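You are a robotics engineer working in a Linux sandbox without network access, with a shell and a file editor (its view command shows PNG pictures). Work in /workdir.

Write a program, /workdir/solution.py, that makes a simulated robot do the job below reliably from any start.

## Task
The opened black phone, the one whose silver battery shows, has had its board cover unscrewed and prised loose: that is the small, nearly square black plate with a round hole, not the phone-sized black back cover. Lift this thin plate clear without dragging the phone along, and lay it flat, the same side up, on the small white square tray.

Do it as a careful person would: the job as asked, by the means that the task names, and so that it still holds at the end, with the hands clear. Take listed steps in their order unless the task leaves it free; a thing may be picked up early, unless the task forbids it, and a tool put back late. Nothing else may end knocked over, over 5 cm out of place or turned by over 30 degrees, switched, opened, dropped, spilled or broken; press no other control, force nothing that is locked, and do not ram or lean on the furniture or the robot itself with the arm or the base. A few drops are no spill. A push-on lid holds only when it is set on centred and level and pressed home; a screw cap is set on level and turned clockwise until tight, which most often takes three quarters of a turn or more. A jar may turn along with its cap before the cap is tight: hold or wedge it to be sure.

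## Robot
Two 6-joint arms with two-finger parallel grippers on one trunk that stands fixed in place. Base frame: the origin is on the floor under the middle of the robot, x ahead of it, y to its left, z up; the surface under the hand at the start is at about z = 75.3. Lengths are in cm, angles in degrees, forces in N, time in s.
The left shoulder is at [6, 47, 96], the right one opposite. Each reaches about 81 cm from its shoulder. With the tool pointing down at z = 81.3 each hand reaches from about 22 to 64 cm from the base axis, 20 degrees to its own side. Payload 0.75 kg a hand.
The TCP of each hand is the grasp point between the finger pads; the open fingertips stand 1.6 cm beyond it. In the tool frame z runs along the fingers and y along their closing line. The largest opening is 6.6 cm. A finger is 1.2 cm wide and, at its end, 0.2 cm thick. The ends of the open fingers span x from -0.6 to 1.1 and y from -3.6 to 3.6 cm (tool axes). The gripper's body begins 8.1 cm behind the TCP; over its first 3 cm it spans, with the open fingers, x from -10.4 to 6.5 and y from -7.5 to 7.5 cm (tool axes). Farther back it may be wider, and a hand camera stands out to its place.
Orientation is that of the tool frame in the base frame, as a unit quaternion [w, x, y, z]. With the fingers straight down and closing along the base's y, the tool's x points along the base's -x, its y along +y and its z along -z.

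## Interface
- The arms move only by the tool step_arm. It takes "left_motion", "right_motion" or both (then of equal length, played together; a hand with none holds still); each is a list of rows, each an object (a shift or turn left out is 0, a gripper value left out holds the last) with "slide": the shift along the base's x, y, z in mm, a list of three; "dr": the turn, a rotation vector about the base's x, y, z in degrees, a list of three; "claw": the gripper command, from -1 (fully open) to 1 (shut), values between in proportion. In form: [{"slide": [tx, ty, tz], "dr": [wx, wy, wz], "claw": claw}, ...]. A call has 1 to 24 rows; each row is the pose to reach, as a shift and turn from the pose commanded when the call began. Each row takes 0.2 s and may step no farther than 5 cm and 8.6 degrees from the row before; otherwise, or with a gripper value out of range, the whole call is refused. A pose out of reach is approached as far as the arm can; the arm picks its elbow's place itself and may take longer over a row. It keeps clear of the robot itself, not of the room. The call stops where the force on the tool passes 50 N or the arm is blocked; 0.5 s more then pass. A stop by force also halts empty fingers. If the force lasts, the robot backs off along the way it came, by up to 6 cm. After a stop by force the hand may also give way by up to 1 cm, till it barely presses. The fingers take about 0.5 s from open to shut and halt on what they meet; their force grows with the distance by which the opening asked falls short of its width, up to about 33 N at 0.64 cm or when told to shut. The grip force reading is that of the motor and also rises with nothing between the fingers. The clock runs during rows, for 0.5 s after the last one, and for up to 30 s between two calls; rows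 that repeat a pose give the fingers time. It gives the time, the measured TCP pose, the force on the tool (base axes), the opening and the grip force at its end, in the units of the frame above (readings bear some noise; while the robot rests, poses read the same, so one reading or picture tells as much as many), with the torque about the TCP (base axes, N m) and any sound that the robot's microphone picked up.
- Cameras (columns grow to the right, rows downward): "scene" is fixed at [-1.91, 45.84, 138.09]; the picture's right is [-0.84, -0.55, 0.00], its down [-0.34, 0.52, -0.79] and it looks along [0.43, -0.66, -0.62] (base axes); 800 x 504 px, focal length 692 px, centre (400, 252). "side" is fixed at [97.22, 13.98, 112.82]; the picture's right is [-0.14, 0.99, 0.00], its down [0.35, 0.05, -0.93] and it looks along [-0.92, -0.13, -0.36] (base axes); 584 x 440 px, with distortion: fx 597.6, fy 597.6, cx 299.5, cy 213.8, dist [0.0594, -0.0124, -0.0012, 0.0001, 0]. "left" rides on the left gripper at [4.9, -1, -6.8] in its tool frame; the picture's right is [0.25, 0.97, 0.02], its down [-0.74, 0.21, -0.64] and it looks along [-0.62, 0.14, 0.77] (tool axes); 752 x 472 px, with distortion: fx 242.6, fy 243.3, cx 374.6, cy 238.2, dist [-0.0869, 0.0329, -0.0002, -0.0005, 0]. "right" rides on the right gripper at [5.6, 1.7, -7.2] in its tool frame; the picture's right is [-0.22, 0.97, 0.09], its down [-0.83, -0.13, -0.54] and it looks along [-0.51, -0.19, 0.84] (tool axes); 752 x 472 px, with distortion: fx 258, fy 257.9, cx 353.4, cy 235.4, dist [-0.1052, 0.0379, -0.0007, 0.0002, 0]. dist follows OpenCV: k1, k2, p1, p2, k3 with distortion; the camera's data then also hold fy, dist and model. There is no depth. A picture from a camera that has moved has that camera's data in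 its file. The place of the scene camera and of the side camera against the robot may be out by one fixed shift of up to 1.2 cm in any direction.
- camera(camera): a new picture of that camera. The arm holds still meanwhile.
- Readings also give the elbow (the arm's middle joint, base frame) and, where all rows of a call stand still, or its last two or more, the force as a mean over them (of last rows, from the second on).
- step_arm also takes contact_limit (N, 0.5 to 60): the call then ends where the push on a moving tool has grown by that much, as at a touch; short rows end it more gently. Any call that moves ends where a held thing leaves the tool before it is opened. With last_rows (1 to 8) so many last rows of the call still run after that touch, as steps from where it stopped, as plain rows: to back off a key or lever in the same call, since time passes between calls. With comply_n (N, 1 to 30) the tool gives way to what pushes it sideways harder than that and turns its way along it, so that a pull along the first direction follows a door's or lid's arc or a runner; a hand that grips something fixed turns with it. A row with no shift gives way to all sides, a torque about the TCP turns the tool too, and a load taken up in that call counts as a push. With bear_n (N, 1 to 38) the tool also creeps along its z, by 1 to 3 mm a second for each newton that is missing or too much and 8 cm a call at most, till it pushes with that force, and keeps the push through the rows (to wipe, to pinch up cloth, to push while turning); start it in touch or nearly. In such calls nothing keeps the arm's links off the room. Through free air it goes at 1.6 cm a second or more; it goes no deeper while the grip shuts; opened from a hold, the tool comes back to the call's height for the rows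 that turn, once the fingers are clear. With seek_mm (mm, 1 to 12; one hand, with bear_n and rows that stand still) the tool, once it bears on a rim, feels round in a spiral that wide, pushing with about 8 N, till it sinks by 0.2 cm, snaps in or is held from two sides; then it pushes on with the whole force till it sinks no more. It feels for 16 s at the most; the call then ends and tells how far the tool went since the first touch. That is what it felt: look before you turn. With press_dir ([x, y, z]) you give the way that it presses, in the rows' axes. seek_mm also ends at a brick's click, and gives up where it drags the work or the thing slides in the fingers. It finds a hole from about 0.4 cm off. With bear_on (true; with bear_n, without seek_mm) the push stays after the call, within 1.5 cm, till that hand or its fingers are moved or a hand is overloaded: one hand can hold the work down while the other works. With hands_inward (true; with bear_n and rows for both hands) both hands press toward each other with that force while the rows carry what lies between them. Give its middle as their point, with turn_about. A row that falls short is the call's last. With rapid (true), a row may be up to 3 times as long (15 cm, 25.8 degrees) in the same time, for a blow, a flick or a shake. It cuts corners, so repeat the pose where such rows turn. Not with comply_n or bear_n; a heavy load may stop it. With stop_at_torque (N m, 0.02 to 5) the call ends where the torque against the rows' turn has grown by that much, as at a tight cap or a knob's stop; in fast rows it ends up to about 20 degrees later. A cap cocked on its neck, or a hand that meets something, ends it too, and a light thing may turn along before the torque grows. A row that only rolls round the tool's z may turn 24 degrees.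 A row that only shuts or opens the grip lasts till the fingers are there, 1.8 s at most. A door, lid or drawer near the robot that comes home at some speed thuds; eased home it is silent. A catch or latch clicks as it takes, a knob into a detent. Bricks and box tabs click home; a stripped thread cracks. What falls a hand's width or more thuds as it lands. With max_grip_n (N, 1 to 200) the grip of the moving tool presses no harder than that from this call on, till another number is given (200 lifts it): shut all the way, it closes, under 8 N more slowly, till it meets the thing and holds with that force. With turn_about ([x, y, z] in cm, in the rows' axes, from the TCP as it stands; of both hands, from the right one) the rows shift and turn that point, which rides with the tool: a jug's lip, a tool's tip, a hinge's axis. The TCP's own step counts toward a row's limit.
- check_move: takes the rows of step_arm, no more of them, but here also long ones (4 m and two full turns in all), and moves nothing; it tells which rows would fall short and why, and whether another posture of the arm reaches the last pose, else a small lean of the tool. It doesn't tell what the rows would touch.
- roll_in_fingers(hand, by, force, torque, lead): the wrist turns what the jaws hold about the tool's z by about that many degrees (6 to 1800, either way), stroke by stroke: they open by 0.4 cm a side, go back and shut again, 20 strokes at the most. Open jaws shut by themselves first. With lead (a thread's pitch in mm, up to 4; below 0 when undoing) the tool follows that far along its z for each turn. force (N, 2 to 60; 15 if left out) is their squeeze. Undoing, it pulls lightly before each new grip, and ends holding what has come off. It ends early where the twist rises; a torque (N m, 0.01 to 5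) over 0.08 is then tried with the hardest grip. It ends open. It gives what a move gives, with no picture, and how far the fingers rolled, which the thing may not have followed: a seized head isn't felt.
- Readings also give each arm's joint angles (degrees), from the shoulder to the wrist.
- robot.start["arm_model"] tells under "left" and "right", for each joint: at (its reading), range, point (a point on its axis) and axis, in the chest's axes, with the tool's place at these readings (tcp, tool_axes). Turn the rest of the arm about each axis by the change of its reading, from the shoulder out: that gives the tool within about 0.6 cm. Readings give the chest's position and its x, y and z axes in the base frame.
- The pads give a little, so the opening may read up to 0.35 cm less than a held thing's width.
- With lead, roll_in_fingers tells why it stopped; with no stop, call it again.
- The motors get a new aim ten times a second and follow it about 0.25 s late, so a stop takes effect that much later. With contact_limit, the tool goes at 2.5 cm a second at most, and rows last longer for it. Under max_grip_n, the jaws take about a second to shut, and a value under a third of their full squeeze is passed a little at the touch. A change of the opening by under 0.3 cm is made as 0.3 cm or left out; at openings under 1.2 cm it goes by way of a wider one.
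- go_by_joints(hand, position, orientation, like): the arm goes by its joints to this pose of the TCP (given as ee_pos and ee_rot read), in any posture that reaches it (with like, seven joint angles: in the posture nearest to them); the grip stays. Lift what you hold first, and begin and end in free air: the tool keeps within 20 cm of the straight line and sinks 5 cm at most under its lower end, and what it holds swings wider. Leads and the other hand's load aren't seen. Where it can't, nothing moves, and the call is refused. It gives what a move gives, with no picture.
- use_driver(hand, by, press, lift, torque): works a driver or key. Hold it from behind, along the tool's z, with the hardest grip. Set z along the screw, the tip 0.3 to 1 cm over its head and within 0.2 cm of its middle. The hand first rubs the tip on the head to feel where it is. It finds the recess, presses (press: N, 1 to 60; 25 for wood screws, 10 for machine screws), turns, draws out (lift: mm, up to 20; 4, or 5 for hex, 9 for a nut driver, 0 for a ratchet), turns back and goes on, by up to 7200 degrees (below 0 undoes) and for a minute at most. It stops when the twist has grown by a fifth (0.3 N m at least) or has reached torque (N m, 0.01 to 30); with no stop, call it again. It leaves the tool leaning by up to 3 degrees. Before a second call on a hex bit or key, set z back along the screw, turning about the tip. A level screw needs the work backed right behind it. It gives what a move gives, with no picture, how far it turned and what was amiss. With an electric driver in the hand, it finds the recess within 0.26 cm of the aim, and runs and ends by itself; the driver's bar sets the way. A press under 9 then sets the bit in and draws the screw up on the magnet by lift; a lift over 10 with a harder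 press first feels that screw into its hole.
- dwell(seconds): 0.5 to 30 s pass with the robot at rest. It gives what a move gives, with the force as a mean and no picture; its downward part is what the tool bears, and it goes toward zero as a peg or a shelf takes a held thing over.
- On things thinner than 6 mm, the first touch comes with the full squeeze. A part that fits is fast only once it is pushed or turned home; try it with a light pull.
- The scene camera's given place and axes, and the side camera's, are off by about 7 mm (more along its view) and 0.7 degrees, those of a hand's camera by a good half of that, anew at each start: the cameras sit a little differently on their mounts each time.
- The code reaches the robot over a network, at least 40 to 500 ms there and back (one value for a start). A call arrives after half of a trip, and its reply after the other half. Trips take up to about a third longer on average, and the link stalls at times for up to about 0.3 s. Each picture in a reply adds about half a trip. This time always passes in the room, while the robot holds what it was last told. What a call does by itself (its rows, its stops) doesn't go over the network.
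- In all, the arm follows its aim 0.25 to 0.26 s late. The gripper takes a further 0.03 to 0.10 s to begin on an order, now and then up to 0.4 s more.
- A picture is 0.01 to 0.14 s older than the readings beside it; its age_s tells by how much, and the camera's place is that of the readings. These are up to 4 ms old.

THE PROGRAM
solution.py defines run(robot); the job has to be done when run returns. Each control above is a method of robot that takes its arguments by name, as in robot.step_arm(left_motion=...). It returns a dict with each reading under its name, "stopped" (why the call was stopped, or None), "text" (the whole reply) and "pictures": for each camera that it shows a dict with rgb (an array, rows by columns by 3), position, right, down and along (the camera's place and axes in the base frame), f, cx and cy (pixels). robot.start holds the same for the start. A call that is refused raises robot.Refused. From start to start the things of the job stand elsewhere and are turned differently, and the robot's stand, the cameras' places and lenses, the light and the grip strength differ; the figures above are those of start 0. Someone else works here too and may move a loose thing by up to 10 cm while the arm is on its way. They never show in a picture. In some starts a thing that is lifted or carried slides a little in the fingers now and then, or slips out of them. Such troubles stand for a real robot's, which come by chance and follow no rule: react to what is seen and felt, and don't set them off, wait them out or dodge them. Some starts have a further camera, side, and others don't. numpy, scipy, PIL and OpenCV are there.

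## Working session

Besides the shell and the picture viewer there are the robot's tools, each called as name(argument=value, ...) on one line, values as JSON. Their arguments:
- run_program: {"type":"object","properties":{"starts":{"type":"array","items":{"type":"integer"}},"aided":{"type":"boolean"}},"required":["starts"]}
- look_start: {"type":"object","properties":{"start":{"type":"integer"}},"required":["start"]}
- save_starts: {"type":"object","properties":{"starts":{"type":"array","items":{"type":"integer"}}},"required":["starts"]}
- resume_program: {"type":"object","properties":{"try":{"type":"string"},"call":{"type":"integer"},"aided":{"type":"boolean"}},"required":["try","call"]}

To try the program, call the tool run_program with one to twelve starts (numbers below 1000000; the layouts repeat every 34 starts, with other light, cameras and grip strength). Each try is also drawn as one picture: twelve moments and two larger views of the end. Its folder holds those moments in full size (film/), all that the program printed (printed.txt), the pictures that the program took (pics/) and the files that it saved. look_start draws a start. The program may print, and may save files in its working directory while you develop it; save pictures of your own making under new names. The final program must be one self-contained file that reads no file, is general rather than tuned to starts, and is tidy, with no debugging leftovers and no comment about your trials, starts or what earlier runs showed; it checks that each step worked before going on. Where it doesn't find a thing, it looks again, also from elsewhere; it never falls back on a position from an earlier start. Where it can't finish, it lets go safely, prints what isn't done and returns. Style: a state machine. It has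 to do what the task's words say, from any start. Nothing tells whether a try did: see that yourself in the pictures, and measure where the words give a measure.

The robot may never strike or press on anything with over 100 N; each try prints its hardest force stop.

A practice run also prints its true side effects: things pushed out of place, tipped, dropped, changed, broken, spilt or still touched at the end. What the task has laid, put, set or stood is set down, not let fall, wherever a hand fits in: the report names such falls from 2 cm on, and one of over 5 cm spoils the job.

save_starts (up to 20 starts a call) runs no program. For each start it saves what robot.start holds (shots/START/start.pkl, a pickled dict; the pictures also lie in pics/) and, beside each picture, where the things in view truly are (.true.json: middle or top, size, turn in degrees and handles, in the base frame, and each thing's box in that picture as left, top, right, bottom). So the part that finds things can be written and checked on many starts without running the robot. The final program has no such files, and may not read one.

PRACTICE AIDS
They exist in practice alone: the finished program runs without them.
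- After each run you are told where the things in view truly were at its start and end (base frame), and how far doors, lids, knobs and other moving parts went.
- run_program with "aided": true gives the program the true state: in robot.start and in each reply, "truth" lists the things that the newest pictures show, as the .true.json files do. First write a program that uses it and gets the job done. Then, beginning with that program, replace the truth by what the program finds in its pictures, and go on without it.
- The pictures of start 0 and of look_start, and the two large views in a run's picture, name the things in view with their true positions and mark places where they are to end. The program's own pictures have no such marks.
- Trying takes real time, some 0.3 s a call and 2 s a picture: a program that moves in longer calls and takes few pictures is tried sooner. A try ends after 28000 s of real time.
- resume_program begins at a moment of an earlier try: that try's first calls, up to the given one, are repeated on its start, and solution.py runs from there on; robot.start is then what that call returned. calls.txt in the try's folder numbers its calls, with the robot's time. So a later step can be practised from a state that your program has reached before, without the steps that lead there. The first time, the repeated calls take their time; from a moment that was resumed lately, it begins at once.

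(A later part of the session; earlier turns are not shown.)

run_program(starts=[70,72,74,77,80,81,82,87,89,90,91,92])

```text
start 70: the program ran to its end; ended at 230 s after 229 calls; force stops 0; side effects: none; picture: runs/014_start70/film.png
truly, at the start (base frame, cm): board cover middle [37.1, 6.9, 75.3], turned 91.0 degrees; battery tray middle [34.0, -13.6, 74.6], turned -9.0 degrees; open phone middle [41.4, 6.4, 74.8], turned 91.0 degrees; phone battery middle [42.6, 6.4, 75.1], turned 91.0 degrees; speaker cover middle [47.9, 6.5, 75.2], turned 91.0 degrees; phone middle [57.9, -31.5, 78.6], turned 139.0 degrees; phone middle [58.8, -31.8, 78.6], turned 139.0 degrees; phone middle [59.6, -32.4, 78.6], turned 139.0 degrees; phone frame middle [60.5, -32.7, 78.8], turned 139.0 degrees; wrist strap middle [62.8, -14.2, 75.4], its own corners [[70.0, -15.3, 75.3], [70.0, -13.3, 75.3], [70.0, -13.3, 75.2], [70.0, -15.3, 75.2]], 54% lying open; phone middle [63.3, -33.5, 78.7], turned 139.0 degrees; screw dish middle [59.4, 14.2, 75.3], turned 56.0 degrees; wrist strap middle [63.9, -11.9, 75.3], its own corners [[70.1, -14.6, 74.9], [70.7, -12.5, 74.9], [70.7, -12.5, 74.7], [70.1, -14.6, 74.7]], 61% lying open; phone middle [64.3, -34.2, 78.5], turned 139.0 degrees; key tag middle [64.8, -14.8, 74.8], turned to -0.3 degrees (shut -85.0, open 85.0); phone middle [66.0, -33.4, 78.6], turned 139.0 degrees
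truly, at the end (base frame, cm): board cover middle [34.3, -13.3, 74.9], turned 171.0 degrees; battery tray middle [34.1, -13.5, 74.6], turned -9.0 degrees; open phone middle [41.1, 6.3, 74.8], turned 91.0 degrees; phone battery middle [42.3, 6.3, 75.1], turned 91.0 degrees; speaker cover middle [47.6, 6.3, 75.2], turned 91.0 degrees; bottle cap middle [55.2, 53.7, 88.1], turned 126.0 degrees; wrist strap middle [62.8, -14.2, 75.4], its own corners [[70.0, -15.3, 75.3], [70.0, -13.3, 75.3], [70.0, -13.3, 75.2], [70.0, -15.3, 75.2]], 54% lying open; wrist strap middle [63.9, -11.9, 75.3], its own corners [[70.1, -14.6, 74.9], [70.7, -12.5, 74.9], [70.7, -12.5, 74.7], [70.1, -14.6, 74.7]], 61% lying open; key tag middle [64.8, -14.8, 74.8], turned to -0.3 degrees (shut -85.0, open 85.0); phone middle [58.8, -31.8, 78.6], turned 139.0 degrees; back cover middle [65.9, -2.2, 75.0], turned -141.0 degrees; phone middle [59.6, -32.4, 78.6], turned 139.0 degrees; distilled water bottle middle [55.2, 53.7, 81.5], turned 126.0 degrees; phone frame middle [60.5, -32.7, 78.8], turned 139.0 degrees; swabs drawer middle [27.9, 76.1, 86.8], slid to -0.0 (shut 0.0, open 9.0); screw dish middle [59.4, 14.2, 75.3], turned 56.0 degrees
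truly, parts that move: key tag turns from -85 (shut) to 85 (open) degrees: -0.3 at the start, -0.3 to -0.3 on the way, -0.3 at the end; swabs drawer slides from 0 (shut) to 90 (open) mm: -0 at the start, -0 to -0 on the way, -0 at the end; batteries drawer slides from 0 (shut) to 90 (open) mm: 0 at the start, 0 to 0 on the way, 0 at the end; cameras drawer slides from 0 (shut) to 90 (open) mm: 0 at the start, 0 to 0 on the way, 0 at the end; boards drawer slides from 0 (shut) to 90 (open) mm: 0 at the start, 0 to 0 on the way, 0 at the end
Done: the board cover lies flat on the tray.

start 72: the program ran to its end; ended at 183 s after 116 calls; force stops 1, the hardest at 50 N; side effects: none; picture: runs/014_start72/film.png
truly, at the start (base frame, cm): board cover middle [30.7, 10.2, 76.3], turned 96.0 degrees; battery tray middle [34.4, -11.1, 75.6], turned 132.0 degrees; phone middle [54.8, -23.3, 79.5], turned 133.0 degrees; phone battery middle [36.2, 10.2, 76.1], turned 96.0 degrees; open phone middle [35.0, 10.1, 75.8], turned 96.0 degrees; phone middle [55.6, -24.0, 79.6], turned 132.0 degrees; phone middle [56.5, -24.3, 79.6], turned 131.0 degrees; speaker cover middle [41.5, 10.8, 76.2], turned 96.0 degrees; phone middle [57.3, -24.9, 79.6], turned 129.0 degrees; phone frame middle [58.2, -25.3, 79.7], turned 131.0 degrees; phone middle [60.5, -25.4, 79.1], turned 132.0 degrees; phone middle [60.8, -26.2, 79.7], turned 127.0 degrees; screw dish middle [49.4, 15.2, 76.3], turned 90.0 degrees; phone middle [61.8, -27.0, 79.5], turned 131.0 degrees; wrist strap middle [58.1, -8.5, 76.4], its own corners [[65.5, -9.0, 76.3], [65.3, -7.0, 76.3], [65.3, -7.0, 76.2], [65.5, -9.0, 76.2]], 54% lying open; phone middle [63.5, -26.3, 79.6], turned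 131.0 degrees
truly, at the end (base frame, cm): board cover middle [34.3, -11.1, 75.9], turned -48.0 degrees; battery tray middle [34.3, -11.2, 75.6], turned 132.0 degrees; bottle cap middle [36.7, 56.7, 89.1], turned 90.0 degrees; phone battery middle [36.2, 10.2, 76.1], turned 96.0 degrees; open phone middle [35.0, 10.1, 75.8], turned 96.0 degrees; speaker cover middle [41.4, 10.7, 76.2], turned 96.0 degrees; wrist strap middle [58.1, -8.5, 76.4], its own corners [[65.5, -9.0, 76.3], [65.3, -7.0, 76.3], [65.3, -7.0, 76.2], [65.5, -9.0, 76.2]], 54% lying open; distilled water bottle middle [36.7, 56.7, 82.5], turned 90.0 degrees; phone middle [54.8, -23.3, 79.5], turned 133.0 degrees; wrist strap middle [59.0, -6.2, 76.3], its own corners [[65.5, -8.3, 75.9], [65.8, -6.2, 75.9], [65.8, -6.2, 75.7], [65.5, -8.3, 75.7]], 61% lying open; phone middle [55.6, -24.0, 79.6], turned 132.0 degrees; key tag middle [60.1, -9.0, 75.8], turned to -0.3 degrees (shut -85.0, open 85.0); phone middle [56.5, -24.3, 79.6], turned 131.0 degrees; phone middle [57.3, -24.9, 79.6], turned 129.0 degrees; screw dish middle [49.4, 15.2, 76.3], turned 90.0 degrees; back cover middle [60.2, 3.7, 76.0], turned -136.0 degrees
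truly, parts that move: key tag turns from -85 (shut) to 85 (open) degrees: -0.3 at the start, -0.3 to -0.3 on the way, -0.3 at the end; batteries drawer slides from 0 (shut) to 90 (open) mm: 0 at the start, 0 to 0 on the way, 0 at the end; bath lid turns from 0 (shut) to 100 (open) degrees: -0 at the start, -0 to -0 on the way, -0 at the end; chain link turns from -85 (shut) to 85 (open) degrees: 0.1 at the start, 0.1 to 0.1 on the way, 0.1 at the end
Done: the board cover lies flat on the tray.

start 74: the program ran to its end; ended at 107 s after 77 calls; force stops 0; side effects: none; picture: runs/014_start74/film.png
truly, at the start (base frame, cm): board cover middle [28.9, 14.5, 76.2], turned 93.0 degrees; battery tray middle [34.8, -2.3, 75.5], turned 168.0 degrees; phone battery middle [34.4, 14.4, 75.9], turned 93.0 degrees; open phone middle [33.2, 14.3, 75.7], turned 93.0 degrees; speaker cover middle [39.7, 14.7, 76.0], turned 93.0 degrees; phone middle [50.6, -21.6, 79.4], turned 143.0 degrees; wrist strap middle [55.6, -5.2, 76.3], its own corners [[62.9, -6.0, 76.2], [62.8, -4.0, 76.2], [62.8, -4.0, 76.0], [62.9, -6.0, 76.0]], 54% lying open; screw dish middle [49.5, 21.3, 76.1], turned 56.0 degrees; phone middle [51.5, -22.1, 79.5], turned 143.0 degrees; wrist strap middle [56.5, -2.9, 76.1], its own corners [[62.9, -5.3, 75.7], [63.4, -3.2, 75.7], [63.4, -3.2, 75.6], [62.9, -5.3, 75.6]], 61% lying open; phone middle [52.4, -22.2, 79.4], turned 142.0 degrees; key tag middle [57.6, -5.8, 75.6], turned to -0.3 degrees (shut -85.0, open 85.0); phone middle [53.3, -22.8, 79.5], turned 142.0 degrees; phone frame middle [54.3, -23.0, 79.4], turned 142.0 degrees; phone middle [55.5, -23.0, 79.1], turned 142.0 degrees; back cover middle [58.1, 6.9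, 75.9], turned -138.0 degrees
truly, at the end (base frame, cm): board cover middle [35.0, -2.7, 75.8], turned -11.0 degrees; battery tray middle [34.8, -2.3, 75.5], turned 168.0 degrees; wrist strap middle [55.6, -5.2, 76.3], its own corners [[62.9, -6.0, 76.2], [62.8, -4.0, 76.2], [62.8, -4.0, 76.0], [62.9, -6.0, 76.0]], 54% lying open; phone middle [50.6, -21.6, 79.4], turned 143.0 degrees; speaker cover screw middle [39.3, 13.4, 76.0], turned 93.0 degrees; phone middle [51.5, -22.1, 79.5], turned 143.0 degrees; wrist strap middle [56.5, -2.9, 76.1], its own corners [[62.9, -5.3, 75.7], [63.4, -3.2, 75.7], [63.4, -3.2, 75.6], [62.9, -5.3, 75.6]], 61% lying open; phone battery middle [34.4, 14.4, 75.9], turned 93.0 degrees; speaker cover middle [39.7, 14.7, 76.0], turned 93.0 degrees; open phone middle [33.2, 14.3, 75.7], turned 93.0 degrees; phone middle [52.4, -22.2, 79.4], turned 142.0 degrees; key tag middle [57.6, -5.8, 75.6], turned to -0.3 degrees (shut -85.0, open 85.0); phone middle [53.3, -22.8, 79.5], turned 142.0 degrees; back cover middle [58.1, 6.9, 75.9], turned -138.0 degrees; phone middle [60.2, -24.6, 79.5], turned 142.0 degrees; tool pot middle [52.5, -49.2, 79.4], turned 89.0 degrees
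truly, parts that move: key tag turns from -85 (shut) to 85 (open) degrees: -0.3 at the start, -0.3 to -0.3 on the way, -0.3 at the end; swivel cap turns from 0 (shut) to 360 (open) degrees: 0 at the start, 0 to 0 on the way, 0 at the end; swivel cap turns from 0 (shut) to 360 (open) degrees: -0 at the start, -0 to -0 on the way, -0 at the end; swivel cap turns from 0 (shut) to 360 (open) degrees: 0 at the start, 0 to 0 on the way, 0 at the end
Done: the board cover lies flat on the tray.

start 77: the program ran to its end; ended at 114 s after 75 calls; force stops 0; side effects: none; picture: runs/014_start77/film.png
truly, at the start (base frame, cm): board cover middle [30.0, 14.2, 76.2], turned 93.0 degrees; battery tray middle [28.5, 1.0, 75.5], turned 4.0 degrees; open phone middle [34.3, 13.9, 75.7], turned 93.0 degrees; phone battery middle [35.5, 14.0, 76.0], turned 93.0 degrees; distilled water bottle middle [47.2, 58.0, 82.4], turned 92.0 degrees; speaker cover middle [40.8, 14.3, 76.0], turned 93.0 degrees; blue cross screwdriver middle [58.5, 40.5, 76.1], turned -177.0 degrees; swivel cap middle [59.6, 29.1, 76.2], turned to 0.0 degrees (shut 0.0, open 360.0); blue star screwdriver middle [59.7, 39.2, 76.1], turned -177.0 degrees; orange screwdriver middle [58.8, 37.9, 76.1], turned 178.0 degrees; long brush middle [61.1, 32.7, 76.0], turned 1.0 degrees; screw dish middle [47.9, 15.4, 76.1], turned 91.0 degrees; swivel cap middle [64.5, 40.8, 76.1], turned to -0.0 degrees (shut 0.0, open 360.0); black screwdriver middle [62.1, 22.3, 76.2], turned -70.0 degrees; swivel cap middle [65.7, 39.6, 76.1], turned to 0.0 degrees (shut 0.0, open 360.0); wrist strap middle [56.6, -5.6, 76.3], its own corners [[63.9, -6.4, 76.2], [63.8, -4.4, 76.2], [63.8, -4.4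, 76.0], [63.9, -6.4, 76.1]], 54% lying open
truly, at the end (base frame, cm): board cover middle [28.5, 1.1, 75.8], turned 4.0 degrees; battery tray middle [28.5, 1.0, 75.5], turned 4.0 degrees; open phone middle [34.2, 13.9, 75.7], turned 93.0 degrees; phone battery middle [35.4, 13.9, 76.0], turned 93.0 degrees; speaker cover middle [40.7, 14.2, 76.0], turned 93.0 degrees; screw dish middle [47.9, 15.4, 76.1], turned 91.0 degrees; wrist strap middle [56.6, -5.6, 76.3], its own corners [[63.9, -6.4, 76.2], [63.8, -4.4, 76.2], [63.8, -4.4, 76.0], [63.9, -6.4, 76.1]], 54% lying open; phone middle [53.4, -18.7, 79.4], turned 128.0 degrees; wrist strap middle [57.6, -3.3, 76.2], its own corners [[64.0, -5.7, 75.8], [64.4, -3.6, 75.7], [64.4, -3.6, 75.6], [64.0, -5.7, 75.6]], 61% lying open; phone middle [54.1, -19.5, 79.5], turned 128.0 degrees; phone middle [54.9, -19.9, 79.5], turned 128.0 degrees; key tag middle [58.6, -6.1, 75.6], turned to -0.3 degrees (shut -85.0, open 85.0); phone middle [55.6, -20.6, 79.5], turned 127.0 degrees; back cover middle [59.1, 6.5, 75.9], turned -138.0 degrees; tool pot middle [53.1, -49.3, 80.1], turned 51.0 degrees; phone frame middle [56.5, -21.1, 79.4], turned 128.0 degrees
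truly, parts that move: swivel cap turns from 0 (shut) to 360 (open) degrees: 0 at the start, 0 to 0 on the way, 0 at the end; swivel cap turns from 0 (shut) to 360 (open) degrees: -0 at the start, -0 to -0 on the way, -0 at the end; swivel cap turns from 0 (shut) to 360 (open) degrees: 0 at the start, 0 to 0 on the way, 0 at the end; swivel cap turns from 0 (shut) to 360 (open) degrees: 0 at the start, 0 to 0 on the way, 0 at the end; key tag turns from -85 (shut) to 85 (open) degrees: -0.3 at the start, -0.3 to -0.3 on the way, -0.3 at the end
Done: the board cover lies flat on the tray.

start 80: the program ran to its end; ended at 204 s after 150 calls; force stops 0; side effects: none; picture: runs/014_start80/film.png
truly, at the start (base frame, cm): board cover middle [31.9, 12.8, 75.0], turned 89.0 degrees; battery tray middle [29.9, -10.7, 74.4], turned 123.0 degrees; phone battery middle [37.4, 12.2, 74.8], turned 89.0 degrees; open phone middle [36.2, 12.2, 74.6], turned 89.0 degrees; speaker cover middle [42.7, 12.1, 74.9], turned 89.0 degrees; phone middle [55.4, -21.8, 78.4], turned 122.0 degrees; phone middle [56.1, -22.5, 78.3], turned 122.0 degrees; wrist strap middle [57.1, -8.9, 75.2], its own corners [[64.3, -10.2, 75.0], [64.4, -8.2, 75.0], [64.4, -8.2, 74.9], [64.3, -10.2, 74.9]], 54% lying open; phone middle [56.4, -23.5, 78.4], turned 122.0 degrees; screw dish middle [46.9, 21.2, 75.0], turned 65.0 degrees; phone frame middle [57.1, -24.3, 78.3], turned 122.0 degrees; wrist strap middle [58.2, -6.7, 75.0], its own corners [[64.4, -9.5, 74.6], [65.0, -7.4, 74.6], [65.0, -7.4, 74.4], [64.4, -9.5, 74.4]], 61% lying open; key tag middle [59.0, -9.6, 74.5], turned to -0.3 degrees (shut -85.0, open 85.0); phone middle [58.1, -25.1, 78.0], turned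 122.0 degrees; phone middle [59.1, -25.6, 77.8], turned 122.0 degrees; phone middle [59.0, -26.5, 78.4], turned 122.0 degrees
truly, at the end (base frame, cm): board cover middle [29.9, -11.0, 74.6], turned 83.0 degrees; battery tray middle [29.9, -10.7, 74.4], turned 123.0 degrees; phone middle [55.1, -20.7, 78.3], turned 122.0 degrees; phone middle [55.4, -21.8, 78.4], turned 122.0 degrees; phone middle [56.1, -22.5, 78.3], turned 122.0 degrees; phone middle [56.4, -23.5, 78.4], turned 122.0 degrees; wrist strap middle [57.1, -8.9, 75.2], its own corners [[64.3, -10.2, 75.0], [64.4, -8.2, 75.0], [64.4, -8.2, 74.9], [64.3, -10.2, 74.9]], 54% lying open; phone frame middle [57.1, -24.3, 78.3], turned 122.0 degrees; open phone middle [36.1, 12.3, 74.6], turned 89.0 degrees; phone battery middle [37.3, 12.2, 74.8], turned 89.0 degrees; wrist strap middle [58.2, -6.7, 75.0], its own corners [[64.4, -9.5, 74.6], [65.0, -7.4, 74.6], [65.0, -7.4, 74.4], [64.4, -9.5, 74.4]], 61% lying open; key tag middle [59.0, -9.6, 74.5], turned to -0.3 degrees (shut -85.0, open 85.0); speaker cover middle [42.6, 12.2, 74.9], turned 89.0 degrees; phone middle [59.0, -26.5, 78.4], turned 122.0 degrees; phone middle [59.5, -27.7, 78.3], turned 122.0 degrees; phone middle [61.4, -27.9, 78.3], turned 122.0 degrees
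truly, parts that move: key tag turns from -85 (shut) to 85 (open) degrees: -0.3 at the start, -0.3 to -0.3 on the way, -0.3 at the end; batteries drawer slides from 0 (shut) to 90 (open) mm: 0 at the start, 0 to 0 on the way, 0 at the end; swabs drawer slides from 0 (shut) to 90 (open) mm: -0 at the start, -0 to -0 on the way, -0 at the end; boards drawer slides from 0 (shut) to 90 (open) mm: 0 at the start, 0 to 0 on the way, 0 at the end
Done: the board cover lies flat on the tray.

start 81: the program ran to its end; ended at 197 s after 179 calls; force stops 0; side effects: none; picture: runs/014_start81/film.png
truly, at the start (base frame, cm): board cover middle [32.2, 6.5, 75.5], turned 91.0 degrees; battery tray middle [40.2, -19.4, 74.9], turned 142.0 degrees; phone middle [53.7, -30.3, 78.7], turned 135.0 degrees; phone middle [54.4, -31.1, 78.8], turned 135.0 degrees; phone middle [55.3, -31.4, 78.8], turned 132.0 degrees; phone middle [56.0, -32.1, 78.8], turned 121.0 degrees; phone frame middle [56.9, -32.5, 78.8], turned 120.0 degrees; phone middle [58.0, -32.8, 78.4], turned 131.0 degrees; phone middle [59.5, -33.7, 78.9], turned 129.0 degrees; phone middle [59.2, -32.8, 78.3], turned 132.0 degrees; phone screen middle [60.0, -33.9, 78.7], turned 130.0 degrees; phone middle [60.4, -34.5, 78.7], turned 131.0 degrees; phone middle [62.1, -33.9, 78.8], turned 145.0 degrees; phone middle [62.2, -35.5, 78.8], turned 145.0 degrees; glitter phone middle [65.0, -37.8, 83.1], turned 147.0 degrees; phone middle [64.1, -35.1, 78.9], turned 148.0 degrees
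truly, at the end (base frame, cm): board cover middle [40.4, -19.2, 75.2], turned 141.0 degrees; battery tray middle [40.4, -19.3, 74.9], turned 142.0 degrees; wrist strap middle [58.0, -14.2, 75.7], its own corners [[65.3, -15.3, 75.5], [65.3, -13.3, 75.5], [65.3, -13.3, 75.4], [65.3, -15.3, 75.4]], 54% lying open; phone middle [53.7, -30.3, 78.7], turned 135.0 degrees; phone middle [54.4, -31.1, 78.8], turned 135.0 degrees; wrist strap middle [59.1, -12.0, 75.5], its own corners [[65.4, -14.6, 75.1], [65.9, -12.6, 75.1], [65.9, -12.6, 74.9], [65.4, -14.6, 74.9]], 61% lying open; phone middle [55.3, -31.4, 78.8], turned 132.0 degrees; key tag middle [60.0, -14.9, 75.0], turned to -0.3 degrees (shut -85.0, open 85.0); phone middle [56.0, -32.1, 78.8], turned 121.0 degrees; phone frame middle [56.9, -32.5, 78.8], turned 120.0 degrees; bottle cap middle [48.0, 54.8, 88.4], turned 91.0 degrees; phone middle [59.5, -33.7, 78.9], turned 129.0 degrees; phone middle [60.4, -34.5, 78.7], turned 131.0 degrees; speaker cover middle [42.8, 6.2, 75.4], turned 91.0 degrees; back cover middle [61.0, -2.2, 75.2], turned -140.0 degrees; phone battery middle [37.5, 6.1, 75.3], turned 91.0 degrees
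truly, parts that move: key tag turns from -85 (shut) to 85 (open) degrees: -0.3 at the start, -0.3 to -0.3 on the way, -0.3 at the end; batteries drawer slides from 0 (shut) to 90 (open) mm: 0 at the start, 0 to 0 on the way, 0 at the end; boards drawer slides from 0 (shut) to 90 (open) mm: 0 at the start, 0 to 0 on the way, 0 at the end; bath lid turns from 0 (shut) to 100 (open) degrees: -0 at the start, -0 to -0 on the way, -0 at the end; chain link turns from -85 (shut) to 85 (open) degrees: 0 at the start, 0 to 0 on the way, 0 at the end
Done: the board cover lies flat on the tray.

start 82: the program ran to its end; ended at 114 s after 112 calls; force stops 0; side effects: none; picture: runs/014_start82/film.png
truly, at the start (base frame, cm): board cover middle [43.5, 3.4, 76.7], turned 85.0 degrees; battery tray middle [41.3, -8.2, 76.0], turned -136.0 degrees; open phone middle [47.7, 2.5, 76.2], turned 85.0 degrees; phone battery middle [48.9, 2.4, 76.4], turned 85.0 degrees; phone middle [62.8, -35.0, 80.0], turned 121.0 degrees; speaker cover middle [54.2, 1.9, 76.5], turned 85.0 degrees; phone middle [63.6, -35.5, 79.9], turned 118.0 degrees; phone middle [64.2, -36.3, 80.0], turned 115.0 degrees; wrist strap middle [66.9, -20.1, 76.8], its own corners [[74.0, -22.0, 76.7], [74.2, -20.0, 76.7], [74.2, -20.0, 76.5], [74.0, -22.0, 76.5]], 54% lying open; phone frame middle [65.0, -36.8, 79.9], turned 120.0 degrees; wrist strap middle [68.2, -18.0, 76.6], its own corners [[74.2, -21.3, 76.2], [74.9, -19.3, 76.2], [74.9, -19.3, 76.1], [74.2, -21.3, 76.1]], 61% lying open; key tag middle [68.8, -21.0, 76.1], turned to -0.3 degrees (shut -85.0, open 85.0); phone middle [67.2, -37.5, 79.4], turned 119.0 degrees; phone middle [67.4, -38.4, 80.0], turned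 119.0 degrees; phone middle [68.2, -39.3, 79.9], turned 119.0 degrees; phone middle [70.0, -39.0, 79.9], turned 120.0 degrees
truly, at the end (base frame, cm): board cover middle [41.0, -8.3, 76.2], turned 84.0 degrees; battery tray middle [41.0, -8.3, 76.0], turned -136.0 degrees; open phone middle [47.7, 2.6, 76.2], turned 85.0 degrees; phone battery middle [48.9, 2.5, 76.4], turned 85.0 degrees; speaker cover middle [54.2, 2.0, 76.5], turned 85.0 degrees; screw dish middle [65.4, 3.5, 76.6], turned 66.0 degrees; wrist strap middle [66.9, -20.1, 76.8], its own corners [[74.0, -22.0, 76.7], [74.2, -20.0, 76.7], [74.2, -20.0, 76.5], [74.0, -22.0, 76.5]], 54% lying open; wrist strap middle [68.2, -18.0, 76.6], its own corners [[74.2, -21.3, 76.2], [74.9, -19.3, 76.2], [74.9, -19.3, 76.1], [74.2, -21.3, 76.1]], 61% lying open; back cover middle [71.2, -8.5, 76.4], turned -146.0 degrees; bottle cap middle [60.6, 45.7, 89.5], turned 126.0 degrees; swabs drawer middle [41.4, 73.3, 88.1], slid to 0.0 (shut 0.0, open 9.0); cameras drawer middle [41.4, 73.3, 82.9], slid to 0.0 (shut 0.0, open 9.0); batteries drawer middle [52.9, 72.2, 88.1], slid to 0.0 (shut 0.0, open 9.0); distilled water bottle middle [60.6, 45.7, 82.8], turned 126.0 degrees; phone middle [63.6, -35.5, 79.9], turned 118.0 degrees; phone middle [64.2, -36.3, 80.0], turned 115.0 degrees
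truly, parts that move: key tag turns from -85 (shut) to 85 (open) degrees: -0.3 at the start, -0.3 to -0.3 on the way, -0.3 at the end; swabs drawer slides from 0 (shut) to 90 (open) mm: 0 at the start, 0 to 0 on the way, 0 at the end; cameras drawer slides from 0 (shut) to 90 (open) mm: 0 at the start, 0 to 0 on the way, 0 at the end; batteries drawer slides from 0 (shut) to 90 (open) mm: 0 at the start, 0 to 0 on the way, 0 at the end; boards drawer slides from 0 (shut) to 90 (open) mm: 0 at the start, 0 to 0 on the way, 0 at the end
Done: the board cover lies flat on the tray.

start 87: the program ran to its end; ended at 188 s after 139 calls; force stops 0; side effects: none; picture: runs/014_start87/film.png
truly, at the start (base frame, cm): board cover middle [34.7, 10.6, 75.6], turned 92.0 degrees; battery tray middle [29.9, -4.0, 74.9], turned 72.0 degrees; phone battery middle [40.2, 10.3, 75.4], turned 92.0 degrees; open phone middle [39.0, 10.3, 75.1], turned 92.0 degrees; speaker cover middle [45.5, 10.5, 75.5], turned 92.0 degrees; screw dish middle [54.5, 13.3, 75.6], turned 74.0 degrees; orange screwdriver middle [59.5, 29.7, 75.5], turned -165.0 degrees; blue cross screwdriver middle [59.9, 37.7, 75.5], turned -142.0 degrees; distilled water bottle middle [50.4, 53.0, 81.8], turned 137.0 degrees; swivel cap middle [66.6, 23.2, 75.6], turned to 0.0 degrees (shut 0.0, open 360.0); long brush middle [65.7, 26.7, 75.5], turned 11.0 degrees; blue star screwdriver middle [65.1, 34.8, 75.5], turned -178.0 degrees; swivel cap middle [64.6, 41.5, 75.5], turned to -0.0 degrees (shut 0.0, open 360.0); black screwdriver middle [69.9, 16.8, 75.6], turned -62.0 degrees; wrist strap middle [60.8, -9.8, 75.7], its own corners [[68.1, -10.9, 75.6], [68.0, -8.9,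 75.6], [68.0, -8.9, 75.5], [68.1, -10.9, 75.5]], 54% lying open; wrist strap middle [61.8, -7.6, 75.6], its own corners [[68.2, -10.2, 75.2], [68.7, -8.1, 75.2], [68.7, -8.1, 75.0], [68.2, -10.2, 75.0]], 61% lying open
truly, at the end (base frame, cm): board cover middle [29.9, -4.2, 75.2], turned 72.0 degrees; battery tray middle [29.8, -4.0, 74.9], turned 72.0 degrees; open phone middle [39.0, 10.2, 75.1], turned 92.0 degrees; phone battery middle [40.2, 10.2, 75.4], turned 92.0 degrees; speaker cover middle [45.5, 10.4, 75.5], turned 92.0 degrees; wrist strap middle [60.8, -9.8, 75.7], its own corners [[68.1, -10.9, 75.6], [68.0, -8.9, 75.6], [68.0, -8.9, 75.5], [68.1, -10.9, 75.5]], 54% lying open; wrist strap middle [61.8, -7.6, 75.6], its own corners [[68.2, -10.2, 75.2], [68.7, -8.1, 75.2], [68.7, -8.1, 75.0], [68.2, -10.2, 75.0]], 61% lying open; screw dish middle [54.5, 13.3, 75.6], turned 74.0 degrees; key tag middle [62.8, -10.5, 75.1], turned to -0.3 degrees (shut -85.0, open 85.0); back cover middle [63.6, 2.2, 75.3], turned -139.0 degrees; phone middle [60.5, -41.1, 78.8], turned -142.0 degrees; chain link middle [67.3, -11.4, 75.1], turned to 0.0 degrees (shut -85.0, open 85.0); phone middle [61.2, -40.4, 78.9], turned -142.0 degrees; phone middle [61.6, -39.5, 78.9], turned -143.0 degrees; phone middle [62.3, -38.8, 78.9], turned -144.0 degrees; key ring middle [69.2, -9.7, 75.1], turned 88.0 degrees
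truly, parts that move: swivel cap turns from 0 (shut) to 360 (open) degrees: 0 at the start, 0 to 0 on the way, 0 at the end; swivel cap turns from 0 (shut) to 360 (open) degrees: -0 at the start, -0 to -0 on the way, -0 at the end; swivel cap turns from 0 (shut) to 360 (open) degrees: 0 at the start, 0 to 0 on the way, 0 at the end; swivel cap turns from 0 (shut) to 360 (open) degrees: 0 at the start, 0 to 0 on the way, 0 at the end; key tag turns from -85 (shut) to 85 (open) degrees: -0.3 at the start, -0.3 to -0.3 on the way, -0.3 at the end; chain link turns from -85 (shut) to 85 (open) degrees: 0 at the start, 0 to 0 on the way, 0 at the end
Done: the board cover lies flat on the tray.

start 89: the program ran to its end; ended at 206 s after 153 calls; force stops 0; side effects: none; picture: runs/014_start89/film.png
truly, at the start (base frame, cm): board cover middle [42.4, 9.7, 76.7], turned 84.0 degrees; battery tray middle [46.6, -16.8, 76.0], turned -40.0 degrees; open phone middle [46.6, 8.7, 76.2], turned 84.0 degrees; phone battery middle [47.8, 8.6, 76.5], turned 84.0 degrees; speaker cover middle [53.1, 8.0, 76.5], turned 84.0 degrees; phone middle [58.9, -28.4, 79.9], turned 118.0 degrees; phone middle [59.5, -29.3, 80.0], turned 118.0 degrees; phone middle [60.4, -29.8, 80.0], turned 118.0 degrees; screw dish middle [61.1, 15.2, 76.7], turned 48.0 degrees; phone middle [61.0, -30.6, 80.0], turned 118.0 degrees; phone frame middle [61.8, -31.2, 80.0], turned 118.0 degrees; wrist strap middle [65.4, -14.2, 76.8], its own corners [[72.5, -16.2, 76.7], [72.7, -14.2, 76.7], [72.7, -14.2, 76.5], [72.5, -16.2, 76.5]], 54% lying open; wrist strap middle [66.7, -12.1, 76.6], its own corners [[72.7, -15.5, 76.2], [73.4, -13.5, 76.2], [73.4, -13.5, 76.1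], [72.7, -15.5, 76.1]], 61% lying open; phone middle [64.1, -31.9, 79.5], turned 117.0 degrees; phone middle [64.3, -32.8, 80.1], turned 117.0 degrees; key tag middle [67.3, -15.1, 76.1], turned to -0.3 degrees (shut -85.0, open 85.0)
truly, at the end (base frame, cm): board cover middle [45.8, -20.4, 76.3], turned -56.0 degrees; battery tray middle [45.9, -20.6, 76.0], turned -56.0 degrees; phone middle [58.9, -28.4, 79.9], turned 118.0 degrees; phone middle [59.5, -29.3, 80.0], turned 118.0 degrees; phone middle [60.4, -29.8, 80.0], turned 118.0 degrees; phone middle [61.0, -30.6, 80.0], turned 118.0 degrees; phone frame middle [61.8, -31.2, 80.0], turned 118.0 degrees; phone middle [62.9, -31.7, 79.6], turned 118.0 degrees; wrist strap middle [65.4, -14.2, 76.8], its own corners [[72.5, -16.2, 76.7], [72.7, -14.2, 76.7], [72.7, -14.2, 76.5], [72.5, -16.2, 76.5]], 54% lying open; phone middle [64.1, -31.9, 79.5], turned 117.0 degrees; phone middle [64.3, -32.8, 80.1], turned 117.0 degrees; wrist strap middle [66.7, -12.1, 76.6], its own corners [[72.7, -15.5, 76.2], [73.4, -13.5, 76.2], [73.4, -13.5, 76.1], [72.7, -15.5, 76.1]], 61% lying open; phone middle [65.0, -33.8, 79.9], turned 118.0 degrees; key tag middle [67.3, -15.1, 76.1], turned to -0.3 degrees (shut -85.0, open 85.0); phone middle [66.9, -33.5, 80.0], turned 118.0 degrees; phone middle [66.7, -35.1, 80.0], turned 117.0 degrees
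truly, parts that move: key tag turns from -85 (shut) to 85 (open) degrees: -0.3 at the start, -0.3 to -0.3 on the way, -0.3 at the end; swabs drawer slides from 0 (shut) to 90 (open) mm: 0 at the start, 0 to 0 on the way, 0 at the end; cameras drawer slides from 0 (shut) to 90 (open) mm: 0 at the start, 0 to 0 on the way, 0 at the end; chain link turns from -85 (shut) to 85 (open) degrees: 0 at the start, 0 to 0.1 on the way, 0.1 at the end; chain link turns from -85 (shut) to 85 (open) degrees: 0 at the start, 0 to 0 on the way, 0 at the end; chain link turns from -85 (shut) to 85 (open) degrees: 0 at the start, 0 to 0 on the way, 0 at the end; chain link turns from -85 (shut) to 85 (open) degrees: 0.1 at the start, 0.1 to 0.1 on the way, 0.1 at the end
Done: the board cover lies flat on the tray.

start 90: the program ran to its end; ended at 108 s after 86 calls; force stops 0; side effects: none; picture: runs/014_start90/film.png
truly, at the start (base frame, cm): board cover middle [31.2, 9.9, 75.2], turned 85.0 degrees; battery tray middle [37.4, -1.1, 74.5], turned 178.0 degrees; phone middle [52.1, -25.3, 78.4], turned 114.0 degrees; wrist strap middle [54.8, -13.5, 75.3], its own corners [[61.9, -15.3, 75.2], [62.1, -13.4, 75.2], [62.1, -13.4, 75.0], [61.9, -15.3, 75.0]], 54% lying open; phone middle [52.4, -26.3, 78.5], turned 114.0 degrees; phone middle [53.0, -27.1, 78.4], turned 114.0 degrees; wrist strap middle [56.1, -11.4, 75.1], its own corners [[62.1, -14.7, 74.7], [62.8, -12.7, 74.7], [62.8, -12.7, 74.6], [62.1, -14.7, 74.6]], 61% lying open; phone middle [53.3, -28.0, 78.5], turned 114.0 degrees; key tag middle [56.7, -14.4, 74.6], turned to -0.3 degrees (shut -85.0, open 85.0); phone frame middle [53.9, -28.8, 78.5], turned 114.0 degrees; speaker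 cover middle [41.9, 8.4, 75.0], turned 85.0 degrees; phone middle [55.8, -30.2, 77.9], turned 114.0 degrees; phone battery middle [36.7, 8.9, 74.9], turned 85.0 degrees; phone middle [55.7, -31.1, 78.5], turned 114.0 degrees; open phone middle [35.5, 9.0, 74.7], turned 85.0 degrees; phone screen middle [56.0, -31.5, 78.5], turned 113.0 degrees
truly, at the end (base frame, cm): board cover middle [37.5, -0.9, 74.7], turned -2.0 degrees; battery tray middle [37.3, -1.0, 74.5], turned 178.0 degrees; speaker cover middle [41.9, 8.3, 75.0], turned 85.0 degrees; phone battery middle [36.6, 8.8, 74.9], turned 85.0 degrees; open phone middle [35.4, 8.9, 74.7], turned 85.0 degrees; wrist strap middle [54.8, -13.5, 75.3], its own corners [[61.9, -15.3, 75.2], [62.1, -13.4, 75.2], [62.1, -13.4, 75.0], [61.9, -15.3, 75.0]], 54% lying open; wrist strap middle [56.1, -11.4, 75.1], its own corners [[62.1, -14.7, 74.7], [62.8, -12.7, 74.7], [62.8, -12.7, 74.6], [62.1, -14.7, 74.6]], 61% lying open; back cover middle [59.0, -1.9, 74.9], turned -146.0 degrees; key tag middle [56.7, -14.4, 74.6], turned to -0.3 degrees (shut -85.0, open 85.0); phone middle [52.1, -25.3, 78.4], turned 114.0 degrees; screw dish middle [53.8, 14.2, 75.1], turned 79.0 degrees; phone middle [52.4, -26.3, 78.5], turned 114.0 degrees; phone middle [53.0, -27.1, 78.4], turned 114.0 degrees; key ring middle [63.1, -14.3, 74.7], turned 81.0 degrees; phone middle [53.3, -28.0, 78.5], turned 114.0 degrees; phone frame middle [53.9, -28.8, 78.5], turned 114.0 degrees
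truly, parts that move: key tag turns from -85 (shut) to 85 (open) degrees: -0.3 at the start, -0.3 to -0.3 on the way, -0.3 at the end; swivel cap turns from 0 (shut) to 360 (open) degrees: 0 at the start, 0 to 0 on the way, 0 at the end
Done: the board cover lies flat on the tray.

start 91: the program ran to its end; ended at 160 s after 143 calls; force stops 0; side effects: none; picture: runs/014_start91/film.png
truly, at the start (base frame, cm): board cover middle [30.1, 2.0, 75.9], turned 83.0 degrees; battery tray middle [30.6, -31.0, 75.2], turned -49.0 degrees; open phone middle [34.3, 0.9, 75.4], turned 83.0 degrees; phone battery middle [35.5, 0.8, 75.7], turned 83.0 degrees; speaker cover middle [40.7, 0.2, 75.7], turned 83.0 degrees; phone middle [46.1, -39.2, 79.1], turned 155.0 degrees; phone middle [47.0, -39.8, 79.2], turned 155.0 degrees; screw dish middle [47.4, 0.7, 75.9], turned 61.0 degrees; phone middle [47.9, -40.0, 79.2], turned 156.0 degrees; phone middle [48.7, -40.6, 79.2], turned 156.0 degrees; phone frame middle [49.6, -40.9, 79.1], turned 155.0 degrees; phone middle [50.7, -41.0, 78.8], turned 155.0 degrees; phone middle [52.3, -41.6, 79.3], turned 157.0 degrees; phone middle [51.9, -40.8, 78.7], turned 155.0 degrees; phone middle [53.3, -42.3, 79.1], turned 154.0 degrees; phone middle [54.8, -41.4, 79.2], turned 157.0 degrees
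truly, at the end (base frame, cm): board cover middle [30.6, -30.9, 75.5], turned 92.0 degrees; battery tray middle [30.4, -31.1, 75.2], turned -49.0 degrees; phone middle [46.1, -39.2, 79.1], turned 155.0 degrees; phone middle [47.0, -39.8, 79.2], turned 155.0 degrees; phone middle [47.9, -40.0, 79.2], turned 156.0 degrees; phone middle [48.7, -40.6, 79.2], turned 156.0 degrees; phone frame middle [49.6, -40.9, 79.1], turned 155.0 degrees; phone middle [50.7, -41.0, 78.8], turned 155.0 degrees; phone middle [51.9, -40.8, 78.7], turned 155.0 degrees; wrist strap middle [52.8, -22.2, 76.0], its own corners [[59.8, -24.3, 75.9], [60.1, -22.3, 75.9], [60.1, -22.3, 75.8], [59.8, -24.3, 75.8]], 54% lying open; phone middle [52.3, -41.6, 79.3], turned 157.0 degrees; phone middle [53.3, -42.3, 79.1], turned 154.0 degrees; key tag middle [54.7, -23.1, 75.4], turned to -0.3 degrees (shut -85.0, open 85.0); wrist strap middle [54.1, -20.2, 75.9], its own corners [[60.0, -23.6, 75.5], [60.8, -21.6, 75.5], [60.8, -21.6, 75.3], [60.0, -23.6, 75.3]], 61% lying open; phone middle [54.8, -41.4, 79.2], turned 157.0 degrees; phone middle [55.1, -43.0, 79.2], turned 155.0 degrees
truly, parts that move: batteries drawer slides from 0 (shut) to 90 (open) mm: 0 at the start, 0 to 0 on the way, 0 at the end; swabs drawer slides from 0 (shut) to 90 (open) mm: -0 at the start, -0 to -0 on the way, -0 at the end; key tag turns from -85 (shut) to 85 (open) degrees: -0.3 at the start, -0.3 to -0.3 on the way, -0.3 at the end; boards drawer slides from 0 (shut) to 90 (open) mm: 0 at the start, 0 to 0 on the way, 0 at the end; cameras drawer slides from 0 (shut) to 90 (open) mm: 0 at the start, 0 to 0 on the way, 0 at the end; chain link turns from -85 (shut) to 85 (open) degrees: -0 at the start,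 -0 to -0 on the way, -0 at the end; chain link turns from -85 (shut) to 85 (open) degrees: 0.1 at the start, 0.1 to 0.1 on the way, 0.1 at the end; chain link turns from -85 (shut) to 85 (open) degrees: 0 at the start, 0 to 0 on the way, 0 at the end
Done: the board cover lies flat on the tray.

start 92: the program ran to its end; ended at 105 s after 78 calls; force stops 0; side effects: none; picture: runs/014_start92/film.png
truly, at the start (base frame, cm): board cover middle [35.2, 6.7, 76.1], turned 85.0 degrees; battery tray middle [41.7, -10.1, 75.5], turned 105.0 degrees; phone battery middle [40.6, 5.7, 75.9], turned 85.0 degrees; open phone middle [39.4, 5.8, 75.6], turned 85.0 degrees; speaker cover middle [45.9, 5.2, 75.9], turned 85.0 degrees; screw dish middle [51.5, 11.3, 76.1], turned 102.0 degrees; phone middle [53.0, -31.4, 79.3], turned 132.0 degrees; phone middle [53.6, -32.2, 79.4], turned 132.0 degrees; phone middle [54.5, -32.7, 79.4], turned 132.0 degrees; phone middle [55.1, -33.5, 79.4], turned 131.0 degrees; phone frame middle [56.0, -34.0, 79.6], turned 132.0 degrees; long brush middle [61.9, 18.6, 76.0], turned -43.0 degrees; wrist strap middle [58.6, -16.9, 76.2], its own corners [[65.7, -18.8, 76.1], [65.9, -16.8, 76.1], [65.9, -16.8, 76.0], [65.7, -18.8, 76.0]], 54% lying open; wrist strap middle [59.8, -14.8, 76.1], its own corners [[65.8, -18.1, 75.7], [66.6, -16.1, 75.7], [66.6, -16.1, 75.5], [65.8, -18.1, 75.5]], 61% lying open; key tag middle [60.4, -17.8, 75.6], turned to -0.3 degrees (shut -85.0, open 85.0); phone middle [58.5, -35.4, 79.5], turned 131.0 degrees
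truly, at the end (base frame, cm): board cover middle [41.6, -10.3, 75.7], turned 105.0 degrees; battery tray middle [41.5, -10.2, 75.5], turned 105.0 degrees; speaker cover middle [45.8, 5.2, 75.9], turned 85.0 degrees; phone battery middle [40.5, 5.7, 75.9], turned 85.0 degrees; open phone middle [39.4, 5.9, 75.6], turned 85.0 degrees; wrist strap middle [58.6, -16.9, 76.2], its own corners [[65.7, -18.8, 76.1], [65.9, -16.8, 76.1], [65.9, -16.8, 76.0], [65.7, -18.8, 76.0]], 54% lying open; wrist strap middle [59.8, -14.8, 76.1], its own corners [[65.8, -18.1, 75.7], [66.6, -16.1, 75.7], [66.6, -16.1, 75.5], [65.8, -18.1, 75.5]], 61% lying open; back cover middle [62.9, -5.3, 75.8], turned -146.0 degrees; key tag middle [60.4, -17.8, 75.6], turned to -0.3 degrees (shut -85.0, open 85.0); screw dish middle [51.5, 11.3, 76.1], turned 102.0 degrees; phone middle [53.0, -31.4, 79.3], turned 132.0 degrees; phone middle [53.6, -32.2, 79.4], turned 132.0 degrees; bottle cap middle [57.4, 47.8, 88.9], turned 65.0 degrees; phone middle [54.5, -32.7, 79.4], turned 132.0 degrees; phone middle [55.1, -33.5, 79.4], turned 131.0 degrees; phone frame middle [56.0, -34.0, 79.6], turned 132.0 degrees
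truly, parts that move: key tag turns from -85 (shut) to 85 (open) degrees: -0.3 at the start, -0.3 to -0.3 on the way, -0.3 at the end; swabs drawer slides from 0 (shut) to 90 (open) mm: -0 at the start, -0 to -0 on the way, -0 at the end; batteries drawer slides from 0 (shut) to 90 (open) mm: 0 at the start, 0 to 0 on the way, 0 at the end; cameras drawer slides from 0 (shut) to 90 (open) mm: 0 at the start, 0 to 0 on the way, 0 at the end
Done: the board cover lies flat on the tray.
```

```bash
cd /workdir && python lg.py 014 s; grep -n -B12 -A6 trouble runs/014_start72/log.txt | cut -c1-150 | head -70
```

```text
# 014_start70
sur app (r0,9) (r0,12) tou pin 5.21 lif car !SLIP bac tou pin 5.21 lif car !SLIP bac app (r0,0) (r0,0) tou pin 5.21 lif !SLIP bac tou pin 5.21 lif car set rel ins [-0.09 -0.3 0.5] [-0.16 -0.22 0.06] wit 224.60 Done:
# 014_start72
sur app (r0,9) (r0,12) tou pin 5.21 lif car !Blocked('stopped in row 8 (right hand): the force on bac car set rel ins [-0.01 -0.12 0.49] [0.54 2.4 -179.95] wit 175.60 Done:
# 014_start74
sur app (l0,0) (l0,9) tou pin 5.19 lif car set !SLIP bac ins [0.31 -0.27 0.42] [-0.73 -1.17 0.66] wit 100.70 Done:
# 014_start77
sur app (l180,9) (l180,9) tou pin 5.21 lif car set rel ins [0.05 0.05 0.44] [-0.81 -0.02 -0.49] wit 108.90 Done:
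# 014_start80
sur app (r0,15) (r0,18) tou bac tou !Blocked('the hand bears on something') bac app (l180,18) (l180,18) tou pin 5.21 lif car set rel ins [-0.19 0.14 0.39] [-0.02 -0.74 -40.25] wit 198.70 Done:
# 014_start81
sur app (r0,3) (r0,3) tou pin 5.22 lif car !SLIP bac tou pin 5.18 lif car !SLIP bac app (r0,0) (r0,0) tou pin 5.22 lif car set rel ins [-0.07 0.06 0.33] [-1.78 -0.7 179.52] wit 190.50 Done:
# 014_start82
sur app (r0,12) (r0,15) tou pin 5.21 lif car set rel ins [-0.01 -0.04 0.47] [-0.59 -0.26 39.62] wit 109.50 Done:
# 014_start87
sur app (l180,3) (l180,3) tou pin 5.20 lif !SLIP bac tou pin 5.20 lif car set rel ins [0.12 0.08 0.39] [1.08 -0.67 179.79] wit 182.20 Done:
# 014_start89
sur app (r0,24) (r0,27) tou pin 5.18 lif car set rel ins app (r0,15) [0.23 -0.02 0.43] [-5.7 -0.8 -179.58] wit 194.30 Done:
# 014_start90
sur app (l180,0) (l180,0) tou pin 5.20 lif car set rel ins [-0.15 -0.1 0.44] [0.29 -0.77 179.91] wit 102.20 Done:
# 014_start91
sur app (r0,0) (r0,18) tou bac tou pin 5.20 lif car set rel ins [-0.13 0.25 0.38] [-0.14 -0.8 140.92] wit 152.50 Done:
# 014_start92
sur app (r0,6) (r0,9) tou pin 5.22 lif car set rel ins [-0.01 -0.04 0.42] [-0.29 0.13 -0.2] wit 98.60 Done:
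48-tray by None [35.2 -10.4 76.1 135. 0.1] 1.20
49-carry [31.9 9.8 80.8 121. 2.6] 5.19 4.10 True
50-force [-12.6, -22.0, 0.8] 82.26
51-wind False 3.30 -0.30
52-force [-11.6, -19.5, 2.6] 79.78
53-in hand [-0.03 0.02 0.14] [-0.21 0.3 -0.33] 5.19 86.60
54-tray by None [35. -10.1 76.1 135. 0.2] 1.11
55-carry [32.5 7.4 78.3 144. 0.7] 5.19 3.29 True
56-in hand [-0.03 0.02 0.13] [-0.12 0.34 -0.34] 5.19 91.10
57-tray by None None 0
58-tray by scene [33.2 -11.4 75.6 132. 0.4] 1.18
59-carry [33.2 5.8 78.2 163. 0.3] 5.19 2.64 True
60:trouble Blocked('stopped in row 8 (right hand): the force on the tool passed its limit at 50 N (the readings are from after the stop); the commande
61-== back_off 95.80
62-wind True 1.30 1.25
63-== carry 97.10
64-in hand [-0.04 0.02 0.1] [0.31 0.98 -0.4] 5.19 97.10
65-tray by None [35.4 -10. 75.9 134. 0.1] 1.13
66-carry [34.1 5.9 81.5 171. 2.7] 5.19 2.40 True
```

```bash
cd /workdir && sed -n 30,90p runs/014_start72/log.txt | cut -c1-330; ls runs/014_start72; tail -n +60 runs/014_start72/calls.txt | head -30 | cut -c1-200
```

```text
land -0.12 [-0.05 0.06 0.51 0.28 0.01] 5.00
force [-7.2, -15.2, 8.1] 78.07
land -0.13 [-0.06 0.08 0.53 0.42 0.05] 8.10
land -0.14 [-0.06 0.08 0.44 0.3 0.05] 10.10
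== pinch 60.80
force [-6.3, -15.9, 9.9] 78.06
pinch 5.21 8.00 [-0.03 0.02 0.13] [0.02 0.21 -0.4]
== lift 63.70
wind True 4.80 0.31
force [15.2, 33.6, -4.6] 78.62
in hand [-0.03 0.02 0.13] [0.19 0.07 -0.43] 5.19 74.00
label [36.5 11.1 76.6 99. 0.5] [30.7 11.2 78.2 98. 0.9]
== carry 74.00
in hand [-0.03 0.02 0.13] [0.19 0.05 -0.43] 5.19 74.00
tray by None [35.3 -10.3 76. 136. 0.2] 1.09
carry [30.7 11.2 78.1 98. 1.1] 5.19 4.93 True
force [-12.4, -19.3, -3.4] 82.26
in hand [-0.03 0.01 0.13] [0.35 0.15 -0.44] 5.19 79.50
tray by None [35.2 -10.4 76.1 135. 0.1] 1.20
carry [31.9 9.8 80.8 121. 2.6] 5.19 4.10 True
force [-12.6, -22.0, 0.8] 82.26
wind False 3.30 -0.30
force [-11.6, -19.5, 2.6] 79.78
in hand [-0.03 0.02 0.14] [-0.21 0.3 -0.33] 5.19 86.60
tray by None [35. -10.1 76.1 135. 0.2] 1.11
carry [32.5 7.4 78.3 144. 0.7] 5.19 3.29 True
in hand [-0.03 0.02 0.13] [-0.12 0.34 -0.34] 5.19 91.10
tray by None None 0
tray by scene [33.2 -11.4 75.6 132. 0.4] 1.18
carry [33.2 5.8 78.2 163. 0.3] 5.19 2.64 True
trouble Blocked('stopped in row 8 (right hand): the force on the tool passed its limit at 50 N (the readings are from after the stop); the commanded pose is now the measured one')
== back_off 95.80
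wind True 1.30 1.25
== carry 97.10
in hand [-0.04 0.02 0.1] [0.31 0.98 -0.4] 5.19 97.10
tray by None [35.4 -10. 75.9 134. 0.1] 1.13
carry [34.1 5.9 81.5 171. 2.7] 5.19 2.40 True
force [20.7, 32.9, -4.0] 81.19
in hand [-0.04 0.02 0.11] [0.05 0.66 -0.4] 5.19 101.60
tray by None [35.2 -10.4 75.5 135. 2.7] 1.12
carry [34.5 4.3 79.7 -170. 4.7] 5.19 1.80 True
force [19.8, 32.2, -4.2] 80.77
in hand [-0.03 0.02 0.14] [0.2 0.02 -0.46] 5.19 106.40
tray by None [35.1 -10.4 75.3 135. 3.3] 1.15
carry [35.2 2.6 79.3 -151. 7.9] 5.19 1.25 True
force [18.0, 29.7, -4.3] 80.55
in hand [-0.03 0.02 0.14] [-0.05 0.09 -0.41] 5.19 110.80
tray by None [34.9 -10.4 75.2 135. 3.7] 1.06
carry [35.7 0.5 79.1 -131. 9.1] 5.19 0.81 True
force [10.0, 16.7, -5.3] 79.84
wind False 2.40 -0.71
force [-16.6, -24.1, -0.1] 81.96
in hand [-0.03 0.02 0.14] [0.2 0.11 -0.43] 5.19 117.30
tray by None [34.9 -10.3 74.9 136. 4.] 1.02
carry [36.2 -1.5 80.5 -110. 1.8] 5.19 0.56 True
force [-16.4, -23.9, -0.9] 82.40
wind True 2.30 0.44
force [16.3, 23.4, -5.8] 78.34
in hand [-0.03 0.02 0.13] [0.22 0.2 -0.46] 5.19 122.60
tray by None [34.6 -10.5 74.9 136. 4.] 0.98
carry [36.3 -3.3 76.9 -96. 1.4] 5.19 0.36 True
calls.txt
film
film.png
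log.txt
pics
printed.txt
solution.py
60 92.7 s camera
61 95.8 s step_arm
62 97.1 s step_arm
63 97.4 s camera
64 101.6 s step_arm
65 101.9 s camera
66 106.4 s step_arm
67 106.7 s camera
68 110.8 s step_arm
69 111.2 s camera
70 113.2 s step_arm
71 117.3 s step_arm
72 117.7 s camera
73 119.6 s step_arm
74 122.6 s step_arm
75 123.0 s camera
76 127.1 s step_arm
77 127.4 s camera
78 131.4 s step_arm
79 131.7 s camera
80 134.8 s step_arm
81 135.1 s camera
82 137.9 s step_arm
83 138.3 s camera
84 139.2 s camera
85 141.4 s step_arm
86 142.6 s step_arm
87 143.8 s step_arm
88 145.0 s step_arm
89 146.2 s step_arm
```

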